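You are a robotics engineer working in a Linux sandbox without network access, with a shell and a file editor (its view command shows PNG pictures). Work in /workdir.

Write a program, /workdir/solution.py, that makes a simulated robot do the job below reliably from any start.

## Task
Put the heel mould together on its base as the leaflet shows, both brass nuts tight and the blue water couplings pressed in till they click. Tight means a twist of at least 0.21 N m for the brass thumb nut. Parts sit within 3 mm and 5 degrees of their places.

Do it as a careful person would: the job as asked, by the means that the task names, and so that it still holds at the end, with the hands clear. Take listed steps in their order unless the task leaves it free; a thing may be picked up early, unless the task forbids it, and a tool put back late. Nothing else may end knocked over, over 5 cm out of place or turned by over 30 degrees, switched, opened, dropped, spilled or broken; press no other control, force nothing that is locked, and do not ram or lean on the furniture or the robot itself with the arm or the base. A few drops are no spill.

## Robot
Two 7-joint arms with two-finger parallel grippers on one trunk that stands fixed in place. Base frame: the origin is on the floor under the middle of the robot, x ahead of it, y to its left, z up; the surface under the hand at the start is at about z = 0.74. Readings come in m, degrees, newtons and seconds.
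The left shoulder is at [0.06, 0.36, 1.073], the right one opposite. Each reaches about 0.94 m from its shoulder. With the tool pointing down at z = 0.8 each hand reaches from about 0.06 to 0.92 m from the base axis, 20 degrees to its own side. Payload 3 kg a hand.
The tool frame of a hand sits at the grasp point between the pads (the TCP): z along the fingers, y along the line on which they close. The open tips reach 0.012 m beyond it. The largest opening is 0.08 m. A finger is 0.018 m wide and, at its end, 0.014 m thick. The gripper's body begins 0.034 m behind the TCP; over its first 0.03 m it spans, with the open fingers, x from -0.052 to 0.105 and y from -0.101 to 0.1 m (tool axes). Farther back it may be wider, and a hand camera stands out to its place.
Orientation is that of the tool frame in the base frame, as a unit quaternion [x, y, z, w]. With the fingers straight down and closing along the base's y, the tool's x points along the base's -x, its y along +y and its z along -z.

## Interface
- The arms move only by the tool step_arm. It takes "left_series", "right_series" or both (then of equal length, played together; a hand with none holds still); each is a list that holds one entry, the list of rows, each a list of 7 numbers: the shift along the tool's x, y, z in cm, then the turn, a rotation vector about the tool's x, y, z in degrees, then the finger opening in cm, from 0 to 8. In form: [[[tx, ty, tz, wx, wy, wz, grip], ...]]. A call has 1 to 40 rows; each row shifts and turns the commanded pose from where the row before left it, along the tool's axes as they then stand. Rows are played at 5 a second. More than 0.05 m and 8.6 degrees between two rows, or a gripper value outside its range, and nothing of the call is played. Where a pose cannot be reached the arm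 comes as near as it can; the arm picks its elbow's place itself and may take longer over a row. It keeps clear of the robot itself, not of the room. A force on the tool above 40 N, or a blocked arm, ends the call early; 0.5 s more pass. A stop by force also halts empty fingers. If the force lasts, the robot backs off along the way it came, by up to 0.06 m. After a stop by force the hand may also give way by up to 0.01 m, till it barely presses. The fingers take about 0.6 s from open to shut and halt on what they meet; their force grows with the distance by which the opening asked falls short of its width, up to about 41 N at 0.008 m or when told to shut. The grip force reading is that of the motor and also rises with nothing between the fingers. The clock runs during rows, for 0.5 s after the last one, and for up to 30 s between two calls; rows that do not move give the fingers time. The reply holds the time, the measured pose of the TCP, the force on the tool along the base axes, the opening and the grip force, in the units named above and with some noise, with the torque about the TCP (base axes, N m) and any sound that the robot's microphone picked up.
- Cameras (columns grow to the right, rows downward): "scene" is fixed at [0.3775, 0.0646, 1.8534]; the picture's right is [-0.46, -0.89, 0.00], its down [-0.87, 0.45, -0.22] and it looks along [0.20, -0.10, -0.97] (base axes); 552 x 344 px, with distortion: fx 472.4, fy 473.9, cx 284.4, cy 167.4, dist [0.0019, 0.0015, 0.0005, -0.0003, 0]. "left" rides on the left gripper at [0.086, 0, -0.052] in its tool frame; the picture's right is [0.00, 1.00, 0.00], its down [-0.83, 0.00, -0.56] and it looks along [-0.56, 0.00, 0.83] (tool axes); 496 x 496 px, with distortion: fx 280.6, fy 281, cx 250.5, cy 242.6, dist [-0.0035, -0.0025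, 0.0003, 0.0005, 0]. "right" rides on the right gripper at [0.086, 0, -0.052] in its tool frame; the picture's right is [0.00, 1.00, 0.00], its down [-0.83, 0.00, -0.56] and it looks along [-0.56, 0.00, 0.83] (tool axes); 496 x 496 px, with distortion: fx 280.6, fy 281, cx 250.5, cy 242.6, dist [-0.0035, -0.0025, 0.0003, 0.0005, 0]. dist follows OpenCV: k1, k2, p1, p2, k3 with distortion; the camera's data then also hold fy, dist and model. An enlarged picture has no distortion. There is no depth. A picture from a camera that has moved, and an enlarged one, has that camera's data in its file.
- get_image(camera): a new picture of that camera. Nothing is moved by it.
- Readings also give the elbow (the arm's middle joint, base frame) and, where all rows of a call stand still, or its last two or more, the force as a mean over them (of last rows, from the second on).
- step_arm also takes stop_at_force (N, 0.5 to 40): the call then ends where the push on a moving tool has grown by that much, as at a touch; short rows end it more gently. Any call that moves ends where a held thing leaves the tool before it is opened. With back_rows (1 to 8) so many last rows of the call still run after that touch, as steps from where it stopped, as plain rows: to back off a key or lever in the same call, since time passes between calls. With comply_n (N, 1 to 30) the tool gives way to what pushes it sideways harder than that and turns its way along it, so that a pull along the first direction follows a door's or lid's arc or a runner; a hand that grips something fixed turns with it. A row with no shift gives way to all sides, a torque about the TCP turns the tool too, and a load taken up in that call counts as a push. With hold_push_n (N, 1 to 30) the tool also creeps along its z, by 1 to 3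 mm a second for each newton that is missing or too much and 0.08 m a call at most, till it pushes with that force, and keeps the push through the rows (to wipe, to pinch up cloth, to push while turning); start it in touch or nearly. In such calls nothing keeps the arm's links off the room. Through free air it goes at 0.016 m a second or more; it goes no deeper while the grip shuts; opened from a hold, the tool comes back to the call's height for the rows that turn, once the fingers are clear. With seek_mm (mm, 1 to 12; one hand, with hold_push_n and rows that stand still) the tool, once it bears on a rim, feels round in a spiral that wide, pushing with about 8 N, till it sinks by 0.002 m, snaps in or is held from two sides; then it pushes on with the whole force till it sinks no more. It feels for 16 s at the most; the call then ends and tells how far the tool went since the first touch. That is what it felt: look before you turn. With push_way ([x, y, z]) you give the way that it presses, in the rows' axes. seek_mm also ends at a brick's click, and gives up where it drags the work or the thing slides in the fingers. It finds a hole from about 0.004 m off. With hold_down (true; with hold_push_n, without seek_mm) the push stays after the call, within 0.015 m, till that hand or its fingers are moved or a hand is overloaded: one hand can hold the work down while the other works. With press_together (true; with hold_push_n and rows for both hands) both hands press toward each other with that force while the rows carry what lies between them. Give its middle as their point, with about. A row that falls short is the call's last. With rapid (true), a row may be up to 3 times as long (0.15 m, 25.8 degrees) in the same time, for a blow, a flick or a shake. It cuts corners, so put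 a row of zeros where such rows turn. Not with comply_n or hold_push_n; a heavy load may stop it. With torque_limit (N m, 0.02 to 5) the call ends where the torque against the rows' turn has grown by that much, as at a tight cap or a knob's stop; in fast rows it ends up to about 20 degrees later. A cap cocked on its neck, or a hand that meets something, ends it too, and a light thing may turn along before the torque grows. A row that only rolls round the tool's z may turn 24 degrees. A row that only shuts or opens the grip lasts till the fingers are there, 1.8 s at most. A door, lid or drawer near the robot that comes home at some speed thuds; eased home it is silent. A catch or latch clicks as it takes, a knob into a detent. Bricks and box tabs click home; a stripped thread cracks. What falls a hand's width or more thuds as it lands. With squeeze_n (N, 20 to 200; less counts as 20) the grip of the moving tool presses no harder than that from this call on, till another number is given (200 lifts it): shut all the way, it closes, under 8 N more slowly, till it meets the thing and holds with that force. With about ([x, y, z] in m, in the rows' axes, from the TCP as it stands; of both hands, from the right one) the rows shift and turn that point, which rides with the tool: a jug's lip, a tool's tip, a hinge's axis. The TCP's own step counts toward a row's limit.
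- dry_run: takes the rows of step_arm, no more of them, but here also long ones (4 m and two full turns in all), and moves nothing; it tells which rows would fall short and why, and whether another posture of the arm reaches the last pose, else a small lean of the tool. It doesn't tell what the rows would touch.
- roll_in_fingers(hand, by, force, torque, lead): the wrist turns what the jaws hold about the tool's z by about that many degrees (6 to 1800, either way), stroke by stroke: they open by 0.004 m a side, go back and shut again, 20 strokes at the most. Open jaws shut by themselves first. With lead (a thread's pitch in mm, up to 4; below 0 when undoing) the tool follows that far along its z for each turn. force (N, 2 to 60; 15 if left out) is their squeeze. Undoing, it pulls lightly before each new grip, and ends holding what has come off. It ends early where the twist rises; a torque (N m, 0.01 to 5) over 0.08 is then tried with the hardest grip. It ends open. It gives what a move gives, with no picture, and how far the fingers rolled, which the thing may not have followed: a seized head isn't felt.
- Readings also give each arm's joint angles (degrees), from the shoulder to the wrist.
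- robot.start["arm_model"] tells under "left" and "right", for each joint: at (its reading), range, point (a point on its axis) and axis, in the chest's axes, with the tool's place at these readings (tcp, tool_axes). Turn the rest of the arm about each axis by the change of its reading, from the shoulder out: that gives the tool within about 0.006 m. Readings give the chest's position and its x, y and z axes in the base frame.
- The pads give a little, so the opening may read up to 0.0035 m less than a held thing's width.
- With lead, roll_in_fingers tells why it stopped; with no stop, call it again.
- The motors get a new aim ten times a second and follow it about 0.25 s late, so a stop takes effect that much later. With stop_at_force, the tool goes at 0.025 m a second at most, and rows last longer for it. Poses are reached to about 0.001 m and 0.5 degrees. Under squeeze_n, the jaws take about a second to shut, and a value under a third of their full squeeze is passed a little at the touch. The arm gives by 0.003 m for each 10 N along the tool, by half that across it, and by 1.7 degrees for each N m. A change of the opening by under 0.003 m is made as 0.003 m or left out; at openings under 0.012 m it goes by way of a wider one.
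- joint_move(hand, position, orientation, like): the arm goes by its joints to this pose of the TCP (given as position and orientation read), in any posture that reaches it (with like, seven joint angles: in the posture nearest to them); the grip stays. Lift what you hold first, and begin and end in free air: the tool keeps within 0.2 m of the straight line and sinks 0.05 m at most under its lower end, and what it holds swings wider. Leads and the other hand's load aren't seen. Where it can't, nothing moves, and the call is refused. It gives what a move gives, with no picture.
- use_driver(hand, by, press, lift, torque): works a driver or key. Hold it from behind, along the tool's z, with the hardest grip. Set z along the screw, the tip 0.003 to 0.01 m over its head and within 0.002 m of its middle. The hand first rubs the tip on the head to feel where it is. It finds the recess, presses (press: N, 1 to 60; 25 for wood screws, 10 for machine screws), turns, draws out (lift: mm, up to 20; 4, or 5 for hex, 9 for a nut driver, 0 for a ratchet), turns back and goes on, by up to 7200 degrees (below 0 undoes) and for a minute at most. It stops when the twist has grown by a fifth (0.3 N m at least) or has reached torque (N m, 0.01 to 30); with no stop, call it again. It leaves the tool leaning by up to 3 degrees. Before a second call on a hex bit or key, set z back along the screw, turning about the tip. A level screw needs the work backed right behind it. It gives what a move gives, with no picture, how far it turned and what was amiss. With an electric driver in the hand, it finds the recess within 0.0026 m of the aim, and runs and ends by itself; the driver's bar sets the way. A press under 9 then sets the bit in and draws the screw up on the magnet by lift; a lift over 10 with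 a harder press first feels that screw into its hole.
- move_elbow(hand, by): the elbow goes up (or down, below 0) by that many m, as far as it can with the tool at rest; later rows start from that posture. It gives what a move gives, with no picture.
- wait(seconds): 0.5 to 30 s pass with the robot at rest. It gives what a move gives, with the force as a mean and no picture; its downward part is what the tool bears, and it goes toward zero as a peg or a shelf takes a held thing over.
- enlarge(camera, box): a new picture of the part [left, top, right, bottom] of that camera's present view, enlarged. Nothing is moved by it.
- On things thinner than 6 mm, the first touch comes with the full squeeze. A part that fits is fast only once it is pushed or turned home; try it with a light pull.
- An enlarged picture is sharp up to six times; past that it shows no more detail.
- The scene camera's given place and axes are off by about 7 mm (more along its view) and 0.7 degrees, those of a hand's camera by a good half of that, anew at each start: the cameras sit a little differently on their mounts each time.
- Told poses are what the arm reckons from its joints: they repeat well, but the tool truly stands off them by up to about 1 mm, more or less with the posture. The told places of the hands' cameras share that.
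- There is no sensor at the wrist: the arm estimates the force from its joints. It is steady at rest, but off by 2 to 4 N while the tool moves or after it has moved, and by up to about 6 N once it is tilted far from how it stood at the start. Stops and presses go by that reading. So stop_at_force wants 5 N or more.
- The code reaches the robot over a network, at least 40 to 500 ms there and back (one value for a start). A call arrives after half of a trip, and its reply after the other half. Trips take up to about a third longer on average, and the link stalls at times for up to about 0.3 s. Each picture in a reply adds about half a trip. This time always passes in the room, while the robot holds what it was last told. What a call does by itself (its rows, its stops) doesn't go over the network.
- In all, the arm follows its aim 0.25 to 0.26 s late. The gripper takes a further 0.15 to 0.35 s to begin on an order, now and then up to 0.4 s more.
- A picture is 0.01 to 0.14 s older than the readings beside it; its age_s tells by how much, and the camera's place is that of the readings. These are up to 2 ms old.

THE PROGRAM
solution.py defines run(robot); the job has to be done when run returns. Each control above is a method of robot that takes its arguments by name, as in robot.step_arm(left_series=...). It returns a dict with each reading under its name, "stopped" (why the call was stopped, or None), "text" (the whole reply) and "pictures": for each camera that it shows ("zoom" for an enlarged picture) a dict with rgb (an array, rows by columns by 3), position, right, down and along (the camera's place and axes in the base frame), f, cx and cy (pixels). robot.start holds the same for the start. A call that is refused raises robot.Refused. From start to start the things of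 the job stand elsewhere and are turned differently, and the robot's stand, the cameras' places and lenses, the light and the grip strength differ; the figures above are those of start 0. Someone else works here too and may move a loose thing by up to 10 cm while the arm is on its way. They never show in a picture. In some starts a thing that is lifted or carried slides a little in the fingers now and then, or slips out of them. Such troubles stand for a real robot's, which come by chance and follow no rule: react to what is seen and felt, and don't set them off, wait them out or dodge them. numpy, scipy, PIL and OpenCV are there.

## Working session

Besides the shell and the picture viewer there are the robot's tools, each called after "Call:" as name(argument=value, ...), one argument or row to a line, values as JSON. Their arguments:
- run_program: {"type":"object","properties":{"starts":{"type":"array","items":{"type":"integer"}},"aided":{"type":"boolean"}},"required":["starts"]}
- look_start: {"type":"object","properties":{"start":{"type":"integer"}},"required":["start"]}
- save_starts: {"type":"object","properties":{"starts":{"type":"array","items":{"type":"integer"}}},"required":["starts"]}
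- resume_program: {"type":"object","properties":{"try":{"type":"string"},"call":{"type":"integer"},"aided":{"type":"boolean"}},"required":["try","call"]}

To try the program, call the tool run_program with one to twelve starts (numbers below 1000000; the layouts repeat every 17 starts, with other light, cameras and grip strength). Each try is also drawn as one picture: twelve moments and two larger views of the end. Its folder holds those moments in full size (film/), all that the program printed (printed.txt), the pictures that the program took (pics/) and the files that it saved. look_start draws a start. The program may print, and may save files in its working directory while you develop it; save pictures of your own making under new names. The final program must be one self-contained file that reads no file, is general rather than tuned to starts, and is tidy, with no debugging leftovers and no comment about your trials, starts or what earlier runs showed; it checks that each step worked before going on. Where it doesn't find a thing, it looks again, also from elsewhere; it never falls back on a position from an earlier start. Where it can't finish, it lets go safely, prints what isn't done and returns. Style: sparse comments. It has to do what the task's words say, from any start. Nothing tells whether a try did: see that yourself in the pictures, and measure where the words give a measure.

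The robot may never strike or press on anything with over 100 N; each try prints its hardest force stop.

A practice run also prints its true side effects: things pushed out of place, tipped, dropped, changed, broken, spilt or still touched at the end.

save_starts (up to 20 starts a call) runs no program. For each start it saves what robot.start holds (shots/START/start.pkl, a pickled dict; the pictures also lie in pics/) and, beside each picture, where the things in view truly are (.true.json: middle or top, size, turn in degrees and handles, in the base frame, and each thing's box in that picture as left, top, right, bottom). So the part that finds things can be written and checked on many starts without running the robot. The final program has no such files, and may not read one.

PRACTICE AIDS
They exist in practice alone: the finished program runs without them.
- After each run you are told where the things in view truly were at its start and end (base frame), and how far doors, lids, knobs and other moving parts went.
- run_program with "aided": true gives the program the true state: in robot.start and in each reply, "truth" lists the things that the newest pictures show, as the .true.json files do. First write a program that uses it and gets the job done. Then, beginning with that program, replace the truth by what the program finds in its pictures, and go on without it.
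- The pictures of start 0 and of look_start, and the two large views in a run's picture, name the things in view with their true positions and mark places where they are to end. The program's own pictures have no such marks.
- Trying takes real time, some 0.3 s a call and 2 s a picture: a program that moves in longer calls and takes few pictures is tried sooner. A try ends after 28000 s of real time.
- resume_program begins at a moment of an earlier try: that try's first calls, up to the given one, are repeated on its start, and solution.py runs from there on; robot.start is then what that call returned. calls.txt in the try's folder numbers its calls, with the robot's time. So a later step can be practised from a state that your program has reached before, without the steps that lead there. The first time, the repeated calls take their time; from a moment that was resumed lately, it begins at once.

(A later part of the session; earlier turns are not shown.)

```bash
cd /workdir && cat src/e_bench.py
```

```text
CELL = 2 * MM
FLAT = (4, 4, 0.3, 0.1, 0.1, 6)
LOOSE = (3, 3, 3, 3, 3, 6)
COUNTS = {RACK: 2, PLATE: 1, PIN: 2, CAVITY: 4, LOCK: 2, SEAT: 2, PILLAR: 2, NUT: 2, SPRUE: 2, COUPLING: 2}
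MAIN_STUFF = {CAVITY: GREY, SEAT: DARK, LOCK: BRASS, NUT: BRASS, SPRUE: COPPER, COUPLING: BLUE, PIN: DARK, PILLAR: GREY}


class Thing:
    def __init__(self, shape, pose):
        self.shape, self.pose, self.slot = shape, pose, None
        self.fast, self.done, self.high, self.tries = False, False, 0.0, 0

    @property
    def middle(self):
        return self.pose(self.shape.middle)


def from_above(views, layers, height):
    """The mean of the views' layers on a level plane, and how many views show each cell."""
    size = (Relief.SIZE[1] // 2, Relief.SIZE[0] // 2)
    total = np.zeros((*size[::-1], 2), np.float32)
    for view, (layer, valid) in zip(views, layers):
        camera = view.camera
        lens = np.c_[view.f * np.eye(3)[:, :2], np.r_[view.centre, 1]]
        H = lens @ np.c_[camera.R[1] * CELL, camera.R[0] * CELL, camera.local(np.r_[Relief.LOW, TABLE + height * MM])]
        total += cv2.warpPerspective(np.dstack([layer * valid, valid]).astype(np.float32), H, size, flags=cv2.WARP_INVERSE_MAP | cv2.INTER_LINEAR)
    return total[..., 0] / np.maximum(total[..., 1], 0.5), total[..., 1]


def tints(views, stuff):
    return [(view.stuff[stuff] / 255, view.hand > 1) for view in views]


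def peaks(image, apart, least, most=30):
    """The places (in m) of the highest local maxima of a map made by from_above."""
    rows, cols = np.nonzero((image >= cv2.dilate(image, disc(apart))) & (image > least))
    found = []
    for i in np.argsort(-image[rows, cols]):
        place = Relief.LOW + CELL * np.array([rows[i], cols[i]])
        if len(found) < most and all(np.linalg.norm(place - other) > apart * CELL for other in found):
            found.append(place)
    return found


def slabs(views, stuff, width, length, height, yaws, most):
    """Rough poses of oblongs of one colour on the mat."""
    tint, mat = from_above(views, tints(views, stuff), height)[0], from_above(views, tints(views, MAT), height)[0]
    half = int(np.hypot(width, length) / 4 + 12)
    cells, scores = grid(range(-half, half + 1), range(-half, half + 1), [0]) * 2, []
    for yaw in yaws:
        out = (np.abs(cells @ turn(Z, yaw))[:, :2] - (width / 2, length / 2)).max(1).reshape(2 * half + 1, -1)
        inner, halo = (out < 0) / (out < 0).sum(), ((out > 2) & (out < 16)) / ((out > 2) & (out < 16)).sum()
        scores.append(cv2.filter2D(tint, -1, inner - halo) + 0.3 * cv2.filter2D(mat, -1, halo - inner))
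    found = peaks(np.max(scores, 0), 30, 0.4, most)
    return [Pose(turn(Z, yaws[np.argmax(np.array(scores)[(slice(None), *np.round((p - Relief.LOW) / CELL).astype(int))])]), (*p, TABLE))
            for p in found]


def square(reach, step, heights=(0,)):
    ticks = np.arange(-int(reach / step), int(reach / step) + 1) * step
    return grid(ticks, ticks, heights) * MM


def settle(shape, pose, views, relief, reach=6, turns=(0,), doubt=FLAT):
    """A search about a rough pose, then a fine fit."""
    shifts, tries = square(reach, 1.5 if reach < 10 else 2), []
    for degrees in turns:
        turned = pose.turned(turn(Z, degrees), pose(shape.middle))
        score = scan(shape, turned, shifts, views, relief, most=48 if shape.radius < 0.06 else 150)
        tries.append((score.max(), turned.shifted(shifts[score.argmax()])))
    return refine(shape, max(tries, key=lambda t: t[0])[1], views, relief, doubt)


def calibrate(views, base):
    """Finds how each camera truly sits on its hand, from where the base appears in its pictures."""
    arms, bare = list({view.arm.side: view.arm for view in views}.values()), Relief()
    views = [v for v in views if v.find(base(BASE.points))[2].mean() > 0.3]
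    spread = np.tile([3, 3, 3, 6, 6, 6, 0.6, 0.6, 0.6], len(arms))

    def unpack(x):
        own = dict(zip(arms, x[3:].reshape(-1, 9) * MM))
        return (Pose(turn(Z, x[2]) @ first.R, first.p + (x[0] * MM, x[1] * MM, 0)),
                {arm: Pose().twisted(own[arm][:6], np.zeros(3)) for arm in arms}, {arm: own[arm][6:] for arm in arms})

    def misses(x):
        pose, mounts, bias = unpack(x)
        off = np.concatenate([((v.pixel(pose(marks) + bias[v.arm], v.told @ mounts[v.arm]) - seen) * scale).ravel()
                              for v, marks, seen, scale in sightings]) / 0.4
        return np.r_[np.sign(off) * np.sqrt(4 * np.log1p(off ** 2 / 4)), x[3:] / spread]

    first, x = base, np.zeros(3 + len(spread))
    for reach, turns, doubt in ((16, (-2, 0, 2), (4, 4, 3, 0.4, 0.4, 2)), (4.5, (0,), (2, 2, 1, 0.2, 0.2, 1)),
                                (0, (0,), (1, 1, 0.5, 0.1, 0.1, 0.3))):
        sightings = []
        for view in views:
            pose = settle(BASE, base, [view], bare, reach, turns, doubt)
            if judge(BASE, pose, [view], bare, 0.7).edges > 0.4:
                shown = BASE.points[view.find(pose(BASE.points))[2]]
                marks = shown.mean(0) + np.outer((-1, 1), Y * shown[:, 1].std())
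                scale = np.linalg.norm(pose(marks[0]) - view.camera.p) / view.f / MM
                sightings.append((view, marks, view.pixel(pose(marks)), scale))
        if min(sum(s[0].arm is arm for s in sightings) for arm in arms) < 4:
            raise Trouble('the base is not seen well enough to calibrate the cameras')
        x = least_squares(misses, x).x
        base, mounts, _ = unpack(x)
        for arm in arms:
            arm.mount = mounts[arm]
    note('calibrate', len(sightings), len(views), x[3:].round(1), np.abs(misses(x)[:4 * len(sightings)]).mean() * 0.4)
    return base


def silhouette(view, things, grow=2):
    mask = np.zeros(view.rgb.shape[:2], np.uint8)
    for thing in things:
        for piece in thing.shape.pieces:
            points = thing.pose(piece)
            if view.camera.local(points)[:, 2].min() > 0.01:
                cv2.fillConvexPoly(mask, cv2.convexHull(view.pixel(points).astype(np.int32)), 1)
    depth = (view.camera.p[2] - TABLE) / max(0.3, -view.camera.R[2, 2])
    return cv2.dilate(mask, disc(min(20, int(grow * MM * view.f / depth) + 1))) > 0


def blends_in(thing, views, layers):
    """The share of a thing's surroundings that has its own colour."""
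    around = [np.zeros(1)]
    for view, (layer, valid) in zip(views, layers):
        if view.find(thing.middle)[2]:
            around.append(layer[silhouette(view, [thing], 6) & ~silhouette(view, [thing], 2) & valid])
    return np.concatenate(around).mean()


def best_views(views, point, most):
    """Those that show the point largest, and not at their rim."""
    around = point + corners((-8, -8, 0), (8, 8, 0)) * MM
    shown = [v for v in views if v.find(around)[2].all()]
    return sorted(shown, key=lambda v: np.linalg.norm(point - v.camera.p) / v.f)[:most]


class Bench:
    """What is known to stand on the table."""

    def __init__(self):
        self.things, self.base, self.leads, self.hunches = [], None, [], []
        self.clutter = np.zeros(Relief.SIZE, np.float32)
        self.top = np.ones((Relief.SIZE[0] // 2, Relief.SIZE[1] // 2), np.uint8)

    def add(self, shape, pose):
        self.things.append(Thing(shape, pose))
        return self.things[-1]

    def all(self, shape):
        return [thing for thing in self.things if thing.shape is shape]

    def missing(self):
        return [shape for shape, count in COUNTS.items() if len(self.all(shape)) < count]

    def loose(self):
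        return [t for t in self.things if t.slot is None and t.shape not in (BASE, LEAFLET, RACK)]

    def lose(self, thing):
        self.things.remove(thing)
        self.leads.append(thing.middle)

    def lift(self, thing):
        """How high over the table it lies, in mm."""
        return (thing.pose(thing.shape.hull)[:, 2].min() - TABLE) / MM

    def riders(self, thing):
        """The loose parts that lie on it."""
        own = Relief([thing])
        return [t for t in self.loose() if self.lift(t) > self.lift(thing) + 2 and (own.map[own.cells(t.pose(t.shape.hull))] > 0).any()]

    def relief(self, *but, least=0.0):
        return Relief([thing for thing in self.things if thing not in but], np.maximum(self.clutter, least))

    def solids(self, *but):
        return Relief([thing for thing in self.things if thing not in but])

    def overlaps(self, shape, pose, *but):
        skin = pose(shape.skin[:200])
        for thing in self.things:
            if thing not in but and np.linalg.norm(thing.middle - skin[0]) < thing.shape.radius + 2 * shape.radius:
                if thing.shape.inside(thing.pose.local(skin), 1.2 * MM).mean() > 0.04:
                    return True
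        return False

    def find_large(self, shape, views, yaws):
        """Adds the racks or the plate."""
        (width, length, _), height = np.ptp(shape.hull, axis=0) / MM, shape.boxes[0][1][2] / MM
        relief, found = self.solids(), []
        for pose in slabs(views, shape.stuff[0] if shape is RACK else GREY, width, length, height, yaws, 6):
            pose = settle(shape, pose, views, relief, 7, (-2, 0, 2))
            found.append((judge(shape, pose, views, relief, 0.7), pose))
        for verdict, pose in sorted(found, key=lambda f: -f[0].weight):
            if verdict.edges > 0.42 and len(self.all(shape)) < COUNTS[shape] and not self.overlaps(shape, pose):
                note('found', shape.name, pose.p.round(4), heading(pose.R[:, 0]), *verdict)
                self.add(shape, pose)

    def map_table(self, views):
        mat = from_above(views, tints(views, MAT), 0)[0] > 0.7
        _, labels, stats, _ = cv2.connectedComponentsWithStats(cv2.erode(mat.astype(np.uint8), disc(2)))
        rows, cols = np.nonzero(labels == 1 + stats[1:, cv2.CC_STAT_AREA].argmax())
        self.top = cv2.fillConvexPoly(np.zeros_like(self.top), cv2.convexHull(np.c_[cols, rows].astype(np.int32)), 1)

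    def on_table(self, points, margin=0):
        cells = np.clip(np.round((points[..., :2] - Relief.LOW) / CELL).astype(int), 0, np.array(self.top.shape) - 1)
        return (cv2.erode(self.top, disc(margin // 2)) if margin else self.top)[cells[..., 0], cells[..., 1]] > 0

    def map_clutter(self, views):
        """Whatever is not mat and not a known thing is taken to fill all the room that the pictures leave it."""
        layers = [(view.stuff[MAT] < 100, (view.hand > 1) & ~silhouette(view, self.things, 4)) for view in views]
        clutter, standing = np.zeros(self.top.shape, np.float32), None
        for height in range(5, 80, 10):
            share, count = from_above(views, layers, height)
            filled = cv2.morphologyEx(((share > 0.8) & (count > 0.9) & (self.top > 0)).astype(np.uint8), cv2.MORPH_OPEN, disc(3))
            standing = cv2.dilate(filled, disc(8)) if standing is None else standing
            clutter[(filled & standing) > 0] = (height + 10) * MM
        self.clutter = cv2.resize(clutter, Relief.SIZE[::-1], interpolation=cv2.INTER_NEAREST)

    def identify(self, shape, spot, views, relief, rests, floors=(0,), reach=12, but=()):
        """The pose of a part near the spot that the pictures bear out best, with their verdict."""
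        views, tries = best_views(views, np.r_[spot[:2], TABLE + 0.015 + max(floors) * MM], 4), []
        shifts = square(reach, 2, sorted(floors))
        for rest in rests if views else ():
            upright = abs(rest[2, 2]) > 0.99
            yaws = np.arange(0, shape.period if upright else 360, np.degrees(4.5 * MM / shape.radius))
            scored = []
            for yaw in yaws if len(yaws) else [0]:
                pose = shape.resting(turn(Z, yaw) @ rest, spot, TABLE)
                score = scan(shape, pose, shifts, views[:3], relief if max(floors) == 0 else Relief.BARE)
                scored += [(score[i], yaw, pose.shifted(shifts[i])) for i in np.argsort(-score)[:1 + 4 * (len(floors) > 1)]]
            chosen = []
            for score, yaw, pose in sorted(scored, key=lambda s: -s[0]):
                if score > 0.7 and len(chosen) < 3 and all(abs(wrap(yaw - other)) > 25 or len(floors) > 1 for other in chosen):
                    chosen.append(yaw)
                    raised = (pose(shape.hull)[:, 2].min() - TABLE) > 2 * MM
                    pose = refine(shape, pose, views, relief, LOOSE if raised else FLAT)
                    if self.on_table(pose(shape.middle)) and not self.overlaps(shape, pose, *but):
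                        verdict = judge(shape, pose, views, relief, 0.6)
                        tries.append((verdict._replace(weight=verdict.weight - 0.5 * (rest is not shape.rests[0])), pose))
        return max(tries, key=lambda t: t[0].weight, default=(Verdict(0, 0, -9), None))

    def review(self, views):
        """Forgets the loose things that the views show to be gone."""
        for thing in self.loose() + self.all(RACK):
            seen, relief = best_views(views, thing.middle, 3), self.solids(thing)
            if sum(len(s.points) for s in sights(thing.shape, thing.pose, seen, relief)) > 40:
                verdict = judge(thing.shape, refine(thing.shape, thing.pose, seen, relief, FLAT), seen, relief, 0.7)
                if verdict.edges < 0.35:
                    note('gone', thing.shape.name, thing.middle.round(3), *verdict)
                    self.lose(thing)

    def find(self, views):
        """Adds missing things that the views show: on the mat first, then on top of other things."""
        for shape, step in ((RACK, 5), (PLATE, 2.5)):
            if shape in self.missing() and views:
                self.find_large(shape, views, np.arange(0, 180, step))
        for rack in self.all(RACK) if PILLAR in self.missing() else ():
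            relief = self.solids()
            for end in (-1, 1):
                pose = rack.pose @ Pose(p=(0, end * 0.06, 0.004))
                seen = best_views(views, pose(PILLAR.middle), 5)
                if seen and not self.overlaps(PILLAR, pose, rack):
                    pose = refine(PILLAR, pose, seen, relief, (1, 1, 1, 1, 1, 1))
                    verdict = judge(PILLAR, pose, seen, relief, 0.7)
                    note('  pillar?', pose.p.round(4), *verdict)
                    if verdict.edges > 0.4 and PILLAR in self.missing():
                        self.add(PILLAR, pose)
        for wide in (False, True):
            for shape in MAIN_STUFF:
                if shape in self.missing() and views:
                    self.find_kind(shape, views, wide)

    def find_kind(self, shape, views, wide):
        stuff, relief = MAIN_STUFF[shape], self.solids()
        hiding = [t for t in self.things if not wide or t.shape is LEAFLET or (t.shape.stuff == stuff).mean() > 0.5]
        masks = [silhouette(view, hiding) for view in views]
        layers = [(view.stuff[stuff] / 255 * ~mask, (view.hand > 1) & ~mask) for view, mask in zip(views, masks)]
        tall, size = np.ptp(shape.hull[:, 2]) / MM, min(shape.radius, 0.03) / CELL
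        heights = range(8, 130, 12) if wide else (12,) if shape is PILLAR else (0.9 * tall, 0.5 * tall)
        tints_ = [from_above(views, layers, height)[0] for height in heights]
        blobs = np.max([cv2.GaussianBlur(t, (0, 0), size / 3) - cv2.GaussianBlur(t, (0, 0), size * 1.2) * 1.5 for t in tints_], 0)
        found = []
        for spot in peaks(blobs * self.top, max(5, int(size / 2)), 0.12, 3 + 3 * (COUNTS[shape] - len(self.all(shape)))):
            options = [self.identify(shape, spot, views, relief, shape.rests if wide else shape.rests[:1])]
            under = -relief.gap(np.r_[spot, TABLE] + square(8, 4)).min() / MM
            if wide and 3 < under < 120:
                options.append(self.identify(shape, spot, views, relief, shape.rests, np.arange(max(3, under - 30), under + 3, 3), 10))
            verdict, pose = options[0]
            if not wide and verdict.weight > 0:
                options.append(self.identify(shape, pose(shape.middle), views, relief, shape.rests[1:], reach=8))
            verdict, pose = max(options, key=lambda t: t[0].weight)
            if pose is not None:
                found.append((verdict, pose))
        for verdict, pose in sorted(found, key=lambda f: -f[0].weight):
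            if not self.overlaps(shape, pose):
                lost = blends_in(Thing(shape, pose), views, layers)
                good = verdict.good and verdict.weight > 2.2 and lost < 0.35 and shape in self.missing()
                note('found' if good else '  no', shape.name, pose(shape.middle).round(4), int(angle(pose.R[:, 2], Z)), *verdict, lost, wide)
                if good:
                    self.add(shape, pose)
                elif verdict.weight > 0.8:
                    self.hunches.append((verdict.weight - 2 * lost, shape, pose(shape.middle)))
```

```bash
cd /workdir && cat src/f_plan.py
```

```text
PAD = np.array([0, 0, 3.3 * MM])
LEANS = (0, *(k * lean for lean in (8, 15, 20, 25, 30, 35, 40, 43, 46, 50, 55, 60) for k in (1, -1)))
ROOM = 7 * MM
PLATE_LINE = 0.095
Goal = collections.namedtuple('Goal', 'cost pose settled slot')
Move = collections.namedtuple('Move', 'cost thing arm grasp width goal')
Pull = collections.namedtuple('Pull', 'cost arm opening start end')


def hand_cloud():
    """Points on the shut fingers and on the rest of the hand."""
    clouds = []
    for i, piece in enumerate(hand_pieces(0)):
        pitch, hull = (3 if i in (0, 2) else 5 if i < 8 else 14) * MM, ConvexHull(piece)
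        points = []
        for triangle in piece[hull.simplices[hull.equations[:, 2] > -0.5]]:
            n = int(np.linalg.norm(triangle - np.roll(triangle, 1, 0), axis=1).max() / pitch * 1.5) + 1
            points.append(np.array([(a, b, n - a - b) for a in range(n + 1) for b in range(n + 1 - a)]) / n @ triangle)
        points = np.vstack(points)
        clouds.append(np.vstack([piece[hull.vertices], points[np.unique(np.round(points / pitch), axis=0, return_index=True)[1]]]))
    return np.vstack(clouds[:4]), np.vstack(clouds[4:])


FINGERS, PALM = hand_cloud()


def fingers(*openings):
    return np.vstack([FINGERS + np.outer(np.sign(FINGERS[:, 1] + 1e-6 * (np.arange(len(FINGERS)) - len(FINGERS) / 2)), Y) * opening / 2
                      for opening in openings])


def stacked(poses):
    return np.array([pose.R for pose in poses]), np.array([pose.p for pose in poses])


def floors(points, R, p, relief, margins):
    """For many poses of a cloud: how low each can come from above, for each margin (mm) around the things."""
    _, first, back = np.unique(np.round(np.c_[R[:, :, :2].reshape(-1, 6) * 200, p[:, :2] / (0.5 * MM)]).astype(int), axis=0,
                               return_index=True, return_inverse=True)
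    points, found = points.astype(np.float32), []
    for i in np.array_split(first, len(first) // 40 + 1):
        cloud = points @ np.swapaxes(R[i], 1, 2).astype(np.float32) + (p[i] * (1, 1, 0)).astype(np.float32)[:, None]
        cells = relief.cells(cloud)
        found.append(np.transpose([(relief.grown(m)[cells] - cloud[..., 2]).max(1, initial=-1) for m in margins]))
    return TABLE + np.vstack(found)[back.ravel()]


def crowding(points, R, p, relief, cost):
    """Adds to the cost of each pose how close the cloud comes to things; inf where it does not pass."""
    cost = cost.copy()
    for cloud in points[::12], points:
        alive = np.flatnonzero(cost < np.inf)
        if len(alive):
            tight = floors(cloud, R[alive], p[alive], relief, (1, 3, 6)) > p[alive, 2:] - 1.3 * MM
            cost[alive] += np.where(tight[:, 0], np.inf, tight[:, 1:] @ (1.0, 0.4) * (cloud is points))
    return cost


def headroom(forearm, relief):
    return np.minimum(relief.gap(forearm, 28) - 0.058, relief.gap(forearm, 52) - 0.03).min(1)


def reach_cost(arm, R, p, relief):
    cost, forearm = arm.posture(R, p)
    return np.where(headroom(forearm, relief) < 0, np.inf, cost)


def squared(shape, pose):
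    """The pose put into the way of resting that it is close to, if there is one."""
    axis = max(pose.R.T if shape.period else pose.R.T[2:], key=lambda a: abs(a[2]))
    if abs(axis[2]) < 0.99:
        return pose
    return pose.turned(swing(axis * np.sign(axis[2]), Z), pose(shape.middle))


def closing_ways(shape, pose):
    if shape.period:
        return [k * axis for axis in pose.R.T for k in (1, -1) if abs(axis[2]) < 0.2]
    start = heading(pose.R[:, 2]) if abs(pose.R[2, 2]) < 0.99 else 0
    return [level(start + degrees) for degrees in range(0, 360, 15)]


@functools.lru_cache(500)
def pad_places(shape, attitude_):
    """For a part in this attitude, its centre at the origin and the jaws closing along y: the width, and rows of
    a lean, a place of the pads and a cost. A small part with no faces square to the jaws is simply pinched."""
    R = np.reshape(attitude_, (3, 3))
    skin, normals, extra = (shape.skin - shape.centre) @ R.T, shape.normals @ R[1], 0
    along, rows, full = skin[:, 1], [], None
    faces = [skin[(k * along > (k * along).max() - 0.8 * MM) & (k * normals > 0.98) & (np.abs(skin[:, 0]) < 0.05)] for k in (1, -1)]
    if not min(map(len, faces)):
        faces, extra = [grid(*[(-2 * MM, 0, 2 * MM)] * 3)], 4
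    if np.ptp(along) > 0.062 or extra and shape.radius > 0.022:
        return 0, np.zeros((0, 5))
    lo, hi = np.vstack(faces).min(0), np.vstack(faces).max(0)
    offsets = np.arange(-13, 14) * 3 * MM
    pads = grid(offsets[(offsets > lo[0] - 5 * MM) & (offsets < hi[0] + 5 * MM)], [(along.max() + along.min()) / 2],
                np.arange(hi[2] + 5 * MM, max(lo[2] - 4 * MM, hi[2] - 0.04), -1.5 * MM))
    for lean in LEANS:
        borne = np.min([(np.abs((face - pads[:, None]) @ attitude(0, lean)[:, ::2]) < 7.8 * MM).all(2).sum(1) for face in faces], 0)
        full = full or max(1, 0.85 * borne.max())
        cost = extra + 2 * (1 - np.minimum(borne / full, 1)) + abs(lean) / 25 + 0.5 * (lean != 0) + np.abs(pads[:, 0]) / shape.play
        rows.append(np.c_[np.full(len(pads), lean), pads, cost][borne > 0.3 * full])
    return np.ptp(along), np.vstack(rows)


def holds(shape, pose):
    """Tool poses that hold the part, with their costs, by the width that they close on."""
    found = collections.defaultdict(list)
    for way in closing_ways(shape, pose):
        frame = Pose(turn(Z, heading(way) - 90), pose(shape.centre))
        R = frame.R.T @ pose.R
        width, rows = pad_places(shape, tuple(np.round(R if shape.period else swing(Z, R[:, 2]), 3).ravel() + 0.0))
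        if len(rows):
            R = frame.R @ Rotation.from_rotvec(np.outer(np.radians(rows[:, 0]), Y)).as_matrix() @ DOWN
            found[round(width / 0.002) * 0.002].append((R, frame(rows[:, 1:4]) - R @ PAD, rows[:, 4]))
    return {width: [np.concatenate(column) for column in zip(*groups)] for width, groups in found.items()}


def tippings(shape, R, axis):
    """Turns about a level axis after which the part can be let go: the turn, that at which it settles, and a cost."""
    degrees, hull = np.arange(-200, 201), (shape.hull - shape.centre) @ R.T
    height = -(np.outer(np.cos(np.radians(degrees)), hull @ Z) + np.outer(np.sin(np.radians(degrees)), hull @ np.cross(Z, axis))).min(1)
    bends = np.diff(np.sign(np.diff(height)))
    crests = np.r_[-200, degrees[1:-1][bends < 0], 200]
    for rest in degrees[1:-1][(bends > 0) & (np.abs(degrees[1:-1]) < 135) & (np.abs(degrees[1:-1]) > 5)]:
        toward = (rest - crests) * np.sign(rest)
        for short in (0, 8, 14, 20, 28):
            if short == 0 or short < toward[toward > 0].min() - 9:
                yield rest - np.sign(rest) * short, rest, short / 12 + 4 * (np.abs(toward).min() < 11)


class Planner:
    def __init__(self, bench, arms):
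        self.bench, self.arms, self.failed = bench, arms, []

    def grasps(self, thing, without=(), suits=None):
        """Batches of ways to take a thing, the likeliest first: the least cost to come, arm, width, poses and costs."""
        pose, batches = squared(thing.shape, thing.pose), []
        around, including = self.bench.relief(thing, *without), self.bench.relief(*without)
        for width, (R, p, cost) in holds(thing.shape, pose).items():
            keep = suits(np.swapaxes(R, 1, 2) @ pose.R) if suits else np.ones(len(R), bool)
            R, p, cost = R[keep], p[keep], cost[keep]
            for grasp in self.failed:
                cost = cost + 1.5 * (np.linalg.norm(p - grasp.p, axis=1) < 0.02) * ((R * grasp.R).sum((1, 2)) > 2.85)
            for arm in self.arms if len(R) else ():
                total = cost + reach_cost(arm, R, p, including)
                order = np.argsort(total, kind='stable')[:(total < np.inf).sum()]
                batches += [(total[i[0]], arm, width, R[i], p[i], total[i])
                            for i in np.split(order, 150 * 2 ** np.arange(10)) if len(i)]
        for least, arm, width, R, p, cost in sorted(batches, key=lambda batch: batch[0]):
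            cost = crowding(PALM, R, p, including, crowding(fingers(width + ROOM, width), R, p, around, cost))
            yield least, arm, width, R[cost < np.inf], p[cost < np.inf], cost[cost < np.inf]

    def moves(self, thing, goals, without=(), suits=None):
        """For each goal that the thing can be taken to in one grip, the best such move; the best of all comes first."""
        shape, pose, relief, found = thing.shape, squared(thing.shape, thing.pose), self.bench.relief(thing, *without), {}
        shifts, extra = stacked([goal.pose @ pose.inv() for goal in goals]), np.array([goal.cost for goal in goals])
        for least, arm, width, R, p, cost in self.grasps(thing, without, suits):
            if found and least > min(move.cost for move in found.values()) - extra.min():
                break
            z, y = (shifts[0][:, 2] @ R[:, :, k].T for k in (2, 1))
            to, by = np.nonzero((z < -0.48) & (np.abs(y) < 0.2))
            if len(to):
                there = shifts[0][to] @ R[by], np.einsum('nij,nj->ni', shifts[0][to], p[by]) + shifts[1][to]
                total = cost[by] + extra[to] + reach_cost(arm, *there, relief) + 0.4 * ramp(there[0][:, 0, 0], -1, 1)
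                total = crowding(PALM, *there, relief, crowding(fingers(width + 5 * MM, width), *there, relief, total))
                order = np.argsort(total)[:(total < np.inf).sum()]
                for i in order[np.unique(to[order], return_index=True)[1]]:
                    if to[i] not in found or total[i] < found[to[i]].cost:
                        grasp = Pose(R[by[i]], p[by[i]])
                        found[to[i]] = Move(total[i], thing, arm, grasp, np.ptp(pose(shape.skin) @ grasp.R[:, 1]), goals[to[i]])
        return sorted(found.values(), key=lambda move: move.cost)

    def place_of(self, slot):
        return self.bench.all(slot.host)[0].pose @ slot.local

    def into(self, thing, slots, without=()):
        """Moves that take a thing straight to one of the slots."""
        goals = [Goal(0.25 * short, pose.shifted(short * MM * Z), pose, slot) for slot in slots
                 for pose in thing.shape.copies(self.place_of(slot)) for short in slot.shorts]
        most = np.cos(np.radians(1 if thing.shape is NUT else 61))
        return self.moves(thing, goals, without, lambda held: (-held[:, 2, 2] > most) & (np.abs(held[:, 1, 2]) < 0.1))

    def spots(self, thing, most):
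        """Roomy places on the table within easy reach, with their costs."""
        bench = self.bench
        rim = cv2.erode(bench.top, disc(20)) > 0
        room = cv2.distanceTransform((bench.relief(thing).map[::2, ::2] == 0).astype(np.uint8), cv2.DIST_L2, 5) * CELL
        x, y = np.indices(room.shape) * CELL + np.reshape(Relief.LOW, (2, 1, 1))
        merit = np.minimum(room, 0.13) / 0.03 - np.hypot((x - 0.43) / 0.14, y / 0.2) ** 2
        merit = ((merit + 20) * rim * (room > min(thing.shape.radius, 0.03) + 0.02)).astype(np.float32)
        found = []
        while len(found) < most and merit.max() > 0:
            cell = np.unravel_index(merit.argmax(), merit.shape)
            found.append((np.array([x[cell], y[cell]]), (24.4 - merit[cell]) / 2))
            merit[np.hypot(x - x[cell], y - y[cell]) < 0.06] = 0
        return found

    def aside(self, thing, tip=False):
        """Moves that put a thing on a free part of the table: as it is, or tipped so that it stands more nearly upright."""
        shape, pose, relief = thing.shape, squared(thing.shape, thing.pose), self.bench.relief(thing)
        turns = [(pose.R, pose.R, 0)]
        if tip:
            ways = [way for way in closing_ways(shape, pose) if 0 <= heading(way) + 1 < 180 and abs(way @ pose.R[:, 2]) < 0.05]
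            turns = [(turn(way, at) @ pose.R, turn(way, rest) @ pose.R, cost) for way in ways
                     for at, rest, cost in tippings(shape, pose.R, way) if (turn(way, rest) @ pose.R)[2, 2] > pose.R[2, 2] + 0.5]
        goals = []
        for spot, price in self.spots(thing, 12 if shape is PLATE else 3 if tip else 5):
            for (R, settled, cost), yaw in itertools.product(turns, range(0, 360, 15 if len(turns) < 9 else 45)):
                poses = [shape.resting(turn(Z, yaw) @ attitude, spot, TABLE) for attitude in (R, settled)]
                goals.append(Goal(price + cost, *poses, None))
        if not goals:
            return []
        R, p = stacked([goal.pose for goal in goals])
        close = floors(shape.skin[:300], R, p, relief, (12, 30, 50)) > p[:, 2:] + 2 * MM
        goals = [goal._replace(cost=goal.cost + 1.5 * near.sum()) for goal, near in zip(goals, close)
                 if not near[0] and self.bench.on_table(goal.pose(shape.skin[:60])).all()]
        return self.moves(thing, goals) if goals else []

    def by_way_of_table(self, thing, slots):
        """Moves onto the table from where the thing can be taken to a slot, or else is more nearly upright."""
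        moves = self.aside(thing) + (self.aside(thing, True) if thing.pose.R[2, 2] < 0.9 else [])
        start, tried, found = thing.pose, set(), []
        for move in sorted(moves, key=lambda move: move.cost - 2 * move.goal.settled.R[2, 2]):
            settled = move.goal.settled
            key = (*np.round(settled(thing.shape.middle)[:2], 2), *np.round(1.5 * settled.R[:, 2]))
            if key not in tried and len(tried) < 14 and sum(cost < 25 for cost, _ in found) < 4:
                tried.add(key)
                thing.pose = settled
                onward = self.into(thing, slots)
                thing.pose = start
                found.append((move.cost + (onward[0].cost if onward else 50 - 20 * settled.R[2, 2]), move))
        return [move for _, move in sorted(found, key=lambda pair: pair[0])]

    def can_take(self, thing, without=()):
        return any(len(batch[-1]) for batch in self.grasps(thing, without))

    def pulls(self, plate, without=()):
        """Ways to draw the plate toward the base, with fingers behind its edge or behind one of its rings."""
        base, found = self.bench.base.pose, []
        pose = base.inv() @ PLATE.nearest(plate.pose, base)
        around, including = self.bench.relief(plate, *without), self.bench.relief(*without)
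        hooks = [(OPEN, 0.026, 3 * MM, 12 * MM, np.arange(-6, 7) * 0.015), (0, 0.026, 3 * MM, 12 * MM, np.arange(-8, 9) * 0.015),
                 (0, 0.009, 13.5 * MM, 16 * MM, np.array([-PORT_Y, PORT_Y]) * MM)]

        def behind(along):
            return pose((0, along, 0))[0] - PLATE_LINE
        for (opening, catch, low, high, places), yaw, lean in itertools.product(hooks, (0, 180), LEANS):
            R, tips, stops, cost = attitude(yaw, lean), fingers(opening), [], []
            height = low - (tips @ R[2]).min()
            x = PLATE_LINE + catch - (tips @ R[0])[tips @ R[2] + height < high].min()
            for along in places:
                feet = along + np.array([-1, 1]) * (opening / 2 + 7 * MM)
                if abs(along) < opening / 2 - 5 * MM:
                    stop, gain = 0, behind(0) + abs(behind(feet[0]) - behind(feet[1]))
                else:
                    inner, gain = min(feet, key=abs), min((behind(np.sign(along) * 0.143) + 0.014) / 2, behind(0))
                    stop = behind(inner) - gain * (1 + abs(inner) / 0.143)
                back = max(map(behind, feet)) + 5 * MM
                stops.append([(x + way, pose((0, along, 0))[1], height) for way in (back, (back + stop) / 2, stop)])
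                cost.append(abs(lean) / 25 + abs(along) / 0.05 + (opening == 0) + low / 0.005 - gain / 0.005 if gain > 3 * MM else np.inf)
            stops, Rs, sink = base(stops), np.tile(base.R @ R, (len(stops), 1, 1)), -2.5 * MM * (low > 0.01) * Z
            for arm in self.arms:
                total = np.array(cost)
                for i, relief in enumerate((including, around, around)):
                    total = total + reach_cost(arm, Rs, stops[:, i], relief) * (i == 0 or 1e-9)
                    total = crowding(np.vstack([tips, PALM]), Rs, stops[:, i], relief, total)
                found += [Pull(total[i], arm, opening, Pose(Rs[i], stops[i, 0] + sink), Pose(Rs[i], stops[i, 2] + sink))
                          for i in np.flatnonzero(total < np.inf)]
        return sorted(found, key=lambda pull: pull.cost)
```

```bash
cd /workdir && cat src/g_work.py
```

```text
HAND = np.vstack([PALM, fingers(0, OPEN / 2, OPEN)])
TOUCH = 10


class Mover:
    """Moves the hands over the table and looks at things."""

    def __init__(self, bench, arms):
        self.bench, self.arms = bench, arms
        self.move = self.held = None

    def routes(self, arm, start, target, load=None, but=()):
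        """Ways over everything from one pose to another, straight or by the near side of the table; the best first."""
        relief, found = self.bench.relief(*but, least=0.05), []
        cloud = HAND if load is None else np.vstack([HAND, load])
        inward = [Pose(end.R, np.clip(end.p, (0.47, -0.45, 0), (0.5, 0.45, 9))) for end in (start, target)]
        for via in ([], inward[:1], inward[1:], inward):
            ends = [start, *via, target]
            R, p = stacked([start] + [pose for a, b in zip(ends, ends[1:]) for pose in arm.between(a, b, 0.012, 5)])
            lowest = floors(cloud, R, p, relief, (10,)).max() + 0.012
            for floor in lowest + 0.02 * np.arange(8):
                cost, forearm = arm.posture(R, np.maximum(p, (-9, -9, floor)))
                if headroom(forearm, relief).min() > 0:
                    break
            cost = floor - TABLE + 0.04 * len(via) + 0.3 * (cost.max() == np.inf)
            stops = [Pose(end.R, np.maximum(end.p, (-9, -9, floor))) for end in ends] + [target]
            if cost < 0.2 and not via:
                yield stops
            else:
                found.append((cost, stops))
        yield from (stops for _, stops in sorted(found, key=lambda pair: pair[0]))

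    def over(self, pose, least=0.06, cloud=HAND):
        """The pose raised till the hand is clear of everything, however wide it opens."""
        floor = floors(cloud, *stacked([pose]), self.bench.relief(), (10,))[0, 0]
        return Pose(pose.R, (*pose.p[:2], max(pose.p[2] + least, floor + 0.012)))

    def load(self, arm):
        return self.held(self.move.thing.shape.skin[:500]) if self.held and self.move.arm is arm else None

    def fly(self, arm, target):
        if self.load(arm) is None and arm.grip < OPEN:
            self.drive(arm, self.over(arm.aim, 0), step=0.01)
            arm.grip = OPEN
        for stops in self.routes(arm, arm.aim, target, self.load(arm)):
            if arm.can(*stops):
                return self.drive(arm, *[stop for stop in stops[:-1] for _ in range(3)], target, target)
        raise Trouble(f'the {arm.side} hand finds no way')

    def park(self, arm):
        if not arm.is_home:
            self.fly(arm, arm.home)

    def travel(self, arm, target):
        for other in self.arms:
            if other is not arm:
                self.park(other)
        self.fly(arm, target)

    def drive(self, arm, *stops, **options):
        """A move that may be stopped only by a touch that it feels for; gives whether it was."""
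        stopped = arm.go(*stops, **options)['stopped']
        self.check_hold(stopped)
        if stopped and 'stop_at_force' not in options:
            raise Trouble(f'the {arm.side} hand was {stopped}')
        return bool(stopped)

    def check_hold(self, stopped):
        if stopped and 'as was asked' not in stopped: note('  STOP', stopped, self.move and self.move.arm.width, self.move and self.move.arm.pose.p.round(3), self.move and self.move.arm.heard)
        if self.held and self.move.arm.width < 3 * MM:
            self.bench.leads.append((self.move.arm.pose @ self.held)(self.move.thing.shape.middle))
            self.held = None
            raise Trouble(f'the {self.move.thing.shape.name} slipped out')

    def lower(self, arm, end, past=0.0, force=TOUCH, first=()):
        """Goes down to a pose, or till it touches; gives how far short of it the hand stays."""
        n = 0 if self.held else int((arm.aim.p[2] - end.p[2] - 0.01) / (5 * MM))
        if n < 2 or not self.drive(arm, end.shifted(0.01 * Z), step=5 * MM, stop_at_force=force):
            self.drive(arm, *first, end.shifted(-past * Z), step=2 * MM, stop_at_force=force)
        note('  lower', ((arm.pose.p - end.p) / MM).round(1), arm.read('ft_force').round(1), arm.state['stopped'], arm.heard)
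        return arm.pose.p[2] - end.p[2]

    def peer(self, point, distance, span, count=2):
        """Pictures of a place from several sides."""
        relief, options, views = self.bench.relief(), [], []
        marks = point + square(span / MM / 4, span / MM / 8)
        marks[:, 2] += np.clip(5 * MM - relief.gap(marks), 0, None)
        for arm in self.arms:
            poses = [arm.aiming(point, distance * k, attitude(yaw, lean))
                     for k in (1, 1.35) for yaw in range(0, 360, 30) for lean in (-12, 4, 20)]
            R, p = stacked(poses)
            low = floors(HAND[::3], R, p, relief, (15,))[:, 0] + 0.02 > p[:, 2]
            for pose, cost in zip(poses, np.where(low, np.inf, reach_cost(arm, R, p, relief))):
                way = pose(arm.lens.p) - point
                hidden = (relief.gap(marks[:, None] + unit(point + way - marks)[:, None] * RAY[10:, None]) < 0).any(1).mean()
                options.append([cost + 6 * hidden + 3 * np.linalg.norm(way) / distance + arm.effort(pose), arm, pose, way])
        for _ in range(count + 4):
            cost, arm, pose, way = min(options, key=lambda option: option[0])
            if cost == np.inf or len(views) == count:
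                break
            for option in options:
                option[0] += 4 * ramp(angle(option[3], way), 50, 5)
            with contextlib.suppress(Trouble):
                self.travel(arm, pose)
                views.append(arm.look(point, span))
        return views

    def confirm(self, arm, thing):
        """Fits a thing anew from where the hand hovers; gives how it has shifted, if only a little."""
        shape, bench, old = thing.shape, self.bench, squared(thing.shape, thing.pose)
        views, relief = [arm.look(thing.middle, 2 * shape.radius + 0.04)], bench.solids(thing)
        pose = settle(shape, old, views, relief, 5)
        verdict = judge(shape, pose, views, relief, 0.6)
        shot(views[0], [(shape, pose)], 'confirm')
        note('  confirm', *verdict, *shape.apart(pose, old))
        if verdict.edges < 0.78 and shape in MAIN_STUFF:
            other = bench.identify(shape, thing.middle, views, relief, shape.rests, (max(0, bench.lift(thing)),), but=(thing,))
            note('  identify', *other[0])
            if other[0].edges > verdict.edges + 0.06:
                verdict, pose = other
        if not verdict.good or verdict.edges < 0.5:
            bench.lose(thing)
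            raise Trouble(f'the {shape.name} is not where it was')
        thing.pose = shape.nearest(squared(shape, pose), old)
        shift, turned = shape.apart(thing.pose, old)
        if shift > 2.5 or turned > 4:
            raise Trouble(f'the {shape.name} lies otherwise than thought')
        return thing.pose @ old.inv()


class Worker(Mover):
    """Handles single parts and keeps the bench up to date."""

    def take(self, move):
        arm, thing = move.arm, move.thing
        self.travel(arm, self.over(move.grasp))
        grasp = self.confirm(arm, thing) @ move.grasp
        held = grasp.inv() @ thing.pose
        routes = self.routes(arm, grasp, move.goal.pose @ held.inv(), held(thing.shape.skin[:500]), (thing,))
        if not any(arm.can(grasp, *stops) for stops in routes):
            raise Trouble('the move is out of reach')
        arm.grip = move.width + ROOM
        self.drive(arm, *[self.over(grasp)] * 4)
        if self.lower(arm, grasp) > 2.5 * MM:
            raise Trouble(f'something is in the way of the {thing.shape.name}')
        held = held.shifted(((arm.pose.inv() @ thing.pose).p - held.p) * (1, 0, 1))
        arm.open(0)
        note('  shut', arm.width / MM, move.width / MM, arm.read('gripper_force'))
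        if not 0.6 * move.width < arm.width < move.width + 2 * MM:
            arm.open(move.width + ROOM)
            raise Trouble(f'the grip on the {thing.shape.name} failed')
        self.bench.things.remove(thing)
        self.move, self.held = move, held
        self.drive(arm, grasp.shifted(0.03 * Z), step=4 * MM)

    def in_hand(self):
        """Sees how the part sits in the fingers."""
        arm, shape = self.move.arm, self.move.thing.shape
        tool, start = arm.pose, arm.pose @ self.held
        views = [arm.look(start(shape.middle), 2 * shape.radius + 0.025)]
        pose = refine(shape, start, views, Relief.BARE, (1, 1, 1, 0.4, 0.6, 0.4), axes=tool.R)
        edges, tries = judge(shape, pose, views, Relief.BARE).edges, []
        if edges < 0.8:
            steps = grid(range(-12, 13), [0], range(-12, 13)) @ tool.R.T * MM
            for degrees in range(-27, 28, 3):
                turned = start.turned(turn(tool.R[:, 1], degrees), tool(PAD))
                score = scan(shape, turned, steps, views, Relief.BARE, 100) - 5 * np.linalg.norm(steps, axis=1)
                tries.append((score.max() - abs(degrees) / 500, turned.shifted(steps[score.argmax()])))
            for _, rough in sorted(tries, key=lambda t: -t[0])[:4]:
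                other = refine(shape, rough, views, Relief.BARE, (2, 1, 2, 0.5, 3, 0.5), axes=tool.R)
                if judge(shape, other, views, Relief.BARE).edges > edges + 0.05:
                    edges, pose = judge(shape, other, views, Relief.BARE).edges, other
        shot(views[0], [(shape, pose)], 'hand')
        note('  in hand', edges, ((pose(shape.middle) - start(shape.middle)) @ tool.R / MM).round(1), np.degrees(rotvec(pose.R @ start.R.T) @ tool.R).round(1))
        if edges > 0.45:
            self.held = tool.inv() @ pose

    def host_shift(self, arm, slot):
        """How far a slot seems to lie from where it is thought to be; the held part's look shares that error."""
        shape, host, view = self.move.thing.shape, self.bench.all(slot.host)[0], arm.view(5, 5, 490, 490)
        for piece in shape.pieces:
            view.cover(view.camera.local((arm.pose @ self.held)(piece)))
        relief = self.bench.solids(host)
        pose = refine(host.shape, host.pose, [view], relief, (1, 1, 0.3, 0.05, 0.05, 0.1), (1.5, 1, 0.6))
        shot(view, [(host.shape, pose)], 'host')
        note('  host', judge(host.shape, pose, [view], relief).edges, ((pose(slot.local.p) - host.pose(slot.local.p)) / MM).round(1))
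        if judge(host.shape, pose, [view], relief).edges > 0.45:
            return pose(slot.local.p) - host.pose(slot.local.p)
        return arm.pose.R[:, 1] * self.held(shape.middle)[1]

    def insert(self):
        """Brings the held part into its slot; gives the tool's pose for the part fully home."""
        arm, goal, slot = self.move.arm, self.move.goal, self.move.goal.slot
        aside = self.bench.all(slot.host)[0].pose.R @ slot.aside
        hover, gate = aside + (slot.entry + 0.012) * Z, (0.017 if aside.any() else slot.entry + 3 * MM) * Z
        self.travel(arm, (goal.settled @ self.held.inv()).shifted(hover))
        for radius in (1.5, 2.5, 1.5):
            self.in_hand()
            seat = goal.settled.shifted(self.host_shift(arm, slot)) @ self.held.inv()
            self.drive(arm, *[seat.shifted(hover)] * 3, step=5 * MM)
            if self.lower(arm, seat.shifted(aside + gate)) < 2 * MM:
                arm.aim = arm.pose
                if self.feel_in(arm, seat, seat.shifted(gate), radius * MM):
                    if aside.any():
                        snug = Pose(seat.R, (*(seat.p - aside / 2)[:2], arm.pose.p[2] + MM))
                        self.drive(arm, snug, step=MM, stop_at_force=TOUCH)
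                    return seat
            self.drive(arm, Pose(seat.R, (*arm.pose.p[:2], seat.p[2] + hover[2])), step=4 * MM)
        raise Trouble(f'the {slot.name} does not go in')

    def feel_in(self, arm, seat, gate, radius):
        """Lowers the part into its slot; where it catches, pushes harder, then tries all round."""
        goal = self.move.goal
        short = goal.pose.p - goal.settled.p
        enough = max(short[2] + 1.5 * MM, goal.slot.tight)
        self.lower(arm, seat.shifted(short), 1.5 * MM, first=[gate] * 2)
        for degrees in (None, 0, 180, 60, 240, 120, 300):
            high = arm.pose.p[2] - seat.p[2]
            if high < enough:
                return True
            if degrees is None:
                self.lower(arm, seat.shifted(short), 4 * MM, 2 * TOUCH)
            else:
                aim = seat.shifted(radius * level(degrees))
                self.drive(arm, arm.pose.shifted(4 * MM * Z), *[aim.shifted((high + 4 * MM) * Z)] * 2)
                self.lower(arm, aim.shifted(short), 2 * MM, 1.5 * TOUCH)
        return arm.pose.p[2] - seat.p[2] < max(enough, min(goal.slot.entry / 2, 6 * MM))

    def push(self, arm, force):
        """Presses down till the hand sinks no more."""
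        for _ in range(4):
            before = arm.pose.p[2]
            arm.press(force, 6)
            note('  push', (arm.pose.p[2] - before) / MM, arm.read('ft_force').round(1), arm.state['stopped'], arm.heard)
            if before - arm.pose.p[2] < 0.6 * MM:
                break

    def tighten(self, arm, seat):
        """Screws the nut down; it counts as tight once the twist has stopped the wrist twice running."""
        stops = 0
        for _ in range(7):
            down = arm.pose.p[2] < seat.p[2] - 1.5 * MM
            reply = arm.act('roll_in_fingers', by=120 if stops or down else 1800, torque=0.28 if down else 0.35, lead=1.25)
            note('  roll', ((arm.pose.p - seat.p) / MM).round(1), reply['stopped'], arm.heard, arm.state['clock'])
            stops = stops + 1 if 'torque asked' in str(reply['stopped']) else 0
            if stops == 2:
                break
        arm.grip = arm.width
        return stops == 2

    def set_down(self, pose):
        """Lowers the held part to a pose; gives how far short of it the part stays."""
        arm, end = self.move.arm, pose @ self.held.inv()
        self.travel(arm, self.over(end, 0.02, self.load(arm)))
        return self.lower(arm, end, 1 * MM)

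    def let_go(self, pose):
        """Opens a little and rises; the part is taken to be at the pose."""
        arm, thing = self.move.arm, self.move.thing
        thing.pose, self.held = pose, None
        self.bench.things.append(thing)
        if arm.grip == 0:
            arm.open(max(arm.width, self.move.width) + 5 * MM)
        self.withdraw(arm)

    def withdraw(self, arm):
        self.drive(arm, arm.pose.shifted(0.02 * Z), step=4 * MM)
        self.drive(arm, self.over(arm.aim, 0.035))
        arm.open(OPEN)

    def put_back(self):
        self.set_down(self.move.thing.pose)
        self.let_go(self.move.thing.pose)

    def transfer(self, move):
        arm, thing, goal = move.arm, move.thing, move.goal
        note('==', thing.shape.name, thing.middle.round(3), 'to', goal.slot.name if goal.slot else goal.pose.p.round(3), arm.side, move.cost, desc(move.grasp), '>', desc(goal.pose @ squared(thing.shape, thing.pose).inv() @ move.grasp), 'clock', arm.state['clock'])
        self.take(move)
        if goal.slot is None:
            if self.set_down(goal.pose) > 0.015:
                raise Trouble('the place on the table is not free')
            self.let_go(goal.settled)
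            with contextlib.suppress(Trouble):
                self.confirm(arm, thing)
            return
        snaps, seat = arm.snaps, self.insert()
        thing.slot, thing.tries = goal.slot, 0
        if goal.slot.tight and thing.shape is not NUT:
            self.push(arm, 25)
        thing.fast = self.tighten(arm, seat) if thing.shape is NUT else arm.snaps > snaps or thing.shape is not COUPLING
        self.let_go(goal.settled)
        self.inspect(arm, thing)

    def inspect(self, arm, thing):
        """Sees whether a part sits in its slot, and how high; if not, it is noted where it is, or lost."""
        shape, place, relief = thing.shape, thing.pose, self.bench.solids(thing)
        views, fits = [arm.look(thing.middle, 2 * shape.radius + 0.04)], []
        for shifts, doubt in ((np.zeros((1, 3)), (0.5, 0.5, 1)), (square(0, 1, range(28)), (0.4, 0.4, 3)), (square(12, 1.5), (3, 3, 0.4))):
            start = place.shifted(shifts[scan(shape, place, shifts, views, relief, 100).argmax()])
            pose = refine(shape, start, views, relief, (*doubt, 1, 1, 1))
            fits.append((judge(shape, pose, views, relief).edges - 0.04 * len(fits), pose))
        edges, pose = max(fits, key=lambda fit: fit[0])
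        off, tilt = pose(shape.middle) - thing.middle, shape.apart(pose, place)[1]
        shot(views[0], [(shape, pose)], 'seat')
        note('  seated', np.round([f[0] for f in fits], 2), (off / MM).round(1), tilt, thing.fast)
        thing.high = max(off[2], 0.0)
        thing.done = thing.fast and thing.high < 2 * MM and tilt < 3.5
        if edges < 0.5:
            self.bench.lose(thing)
            raise Trouble(f'the {thing.slot.name} is not seen in its place')
        if np.linalg.norm(off[:2]) > 2.5 * MM or not (thing.done or thing.slot.tight or thing.tries < 1 and shape is not CAVITY):
            thing.pose, thing.slot, thing.done = pose, None, False
            raise Trouble(f'the {shape.name} does not sit right')

    def secure(self, thing):
        """Screws or presses home a part that is in its slot but not yet fast."""
        nut, top = thing.shape is NUT, thing.pose((0, 0, thing.shape.hull[:, 2].max()))
        note('== secure', thing.slot.name, thing.high / MM, thing.tries)
        thing.tries += 1
        tip = (0, 0, 0) if nut else (4.5 * MM, 0, 0.012)
        options = [(arm, Pose(R, top - R @ tip)) for arm in self.arms for R in map(attitude, range(0, 360, 30))]
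        relief = self.bench.relief(thing)
        arm, seat = min(options, key=lambda o: reach_cost(o[0], *stacked([o[1]]), relief)[0] + o[0].effort(o[1]))
        self.travel(arm, self.over(seat, 0.035 + thing.high))
        snaps = arm.snaps
        arm.open(0.04 if nut else 0)
        if nut:
            self.lower(arm, seat.shifted(thing.high * Z))
            thing.fast = self.tighten(arm, seat)
        else:
            self.lower(arm, seat, 1.5 * MM)
            self.push(arm, 30 if thing.slot.tight else 15)
            if thing.slot.tight and (arm.pose.p[2] > seat.p[2] + 2 * MM or not thing.fast and arm.snaps == snaps):
                self.drive(arm, arm.pose.shifted(3 * MM * Z), step=3 * MM)
                self.lower(arm, seat, 0.016, 36)
            thing.fast = thing.fast or arm.snaps > snaps
        self.withdraw(arm)
        self.inspect(arm, thing)

    def pull(self, plate, pull):
        arm = pull.arm
        note('== pull', arm.side, pull.opening, desc(pull.start), np.linalg.norm(pull.start.p - pull.end.p))
        self.travel(arm, self.over(pull.start))
        self.confirm(arm, plate)
        if not arm.can(pull.start, pull.end, self.over(pull.end)):
            raise Trouble('the plate is out of reach')
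        arm.open(pull.opening)
        if self.lower(arm, pull.start) > 3 * MM:
            raise Trouble('something is in the way behind the plate')
        self.bench.lose(plate)
        self.drive(arm, pull.end, pull.end, step=4 * MM, stop_at_force=25)
        note('  pulled', ((arm.pose.p - pull.end.p) / MM).round(1), arm.read('ft_force'), arm.state['stopped'])
        clear = arm.pose.shifted(2 * MM * unit(pull.start.p - pull.end.p))
        self.drive(arm, clear, clear, clear.shifted(0.03 * Z), step=4 * MM)
```

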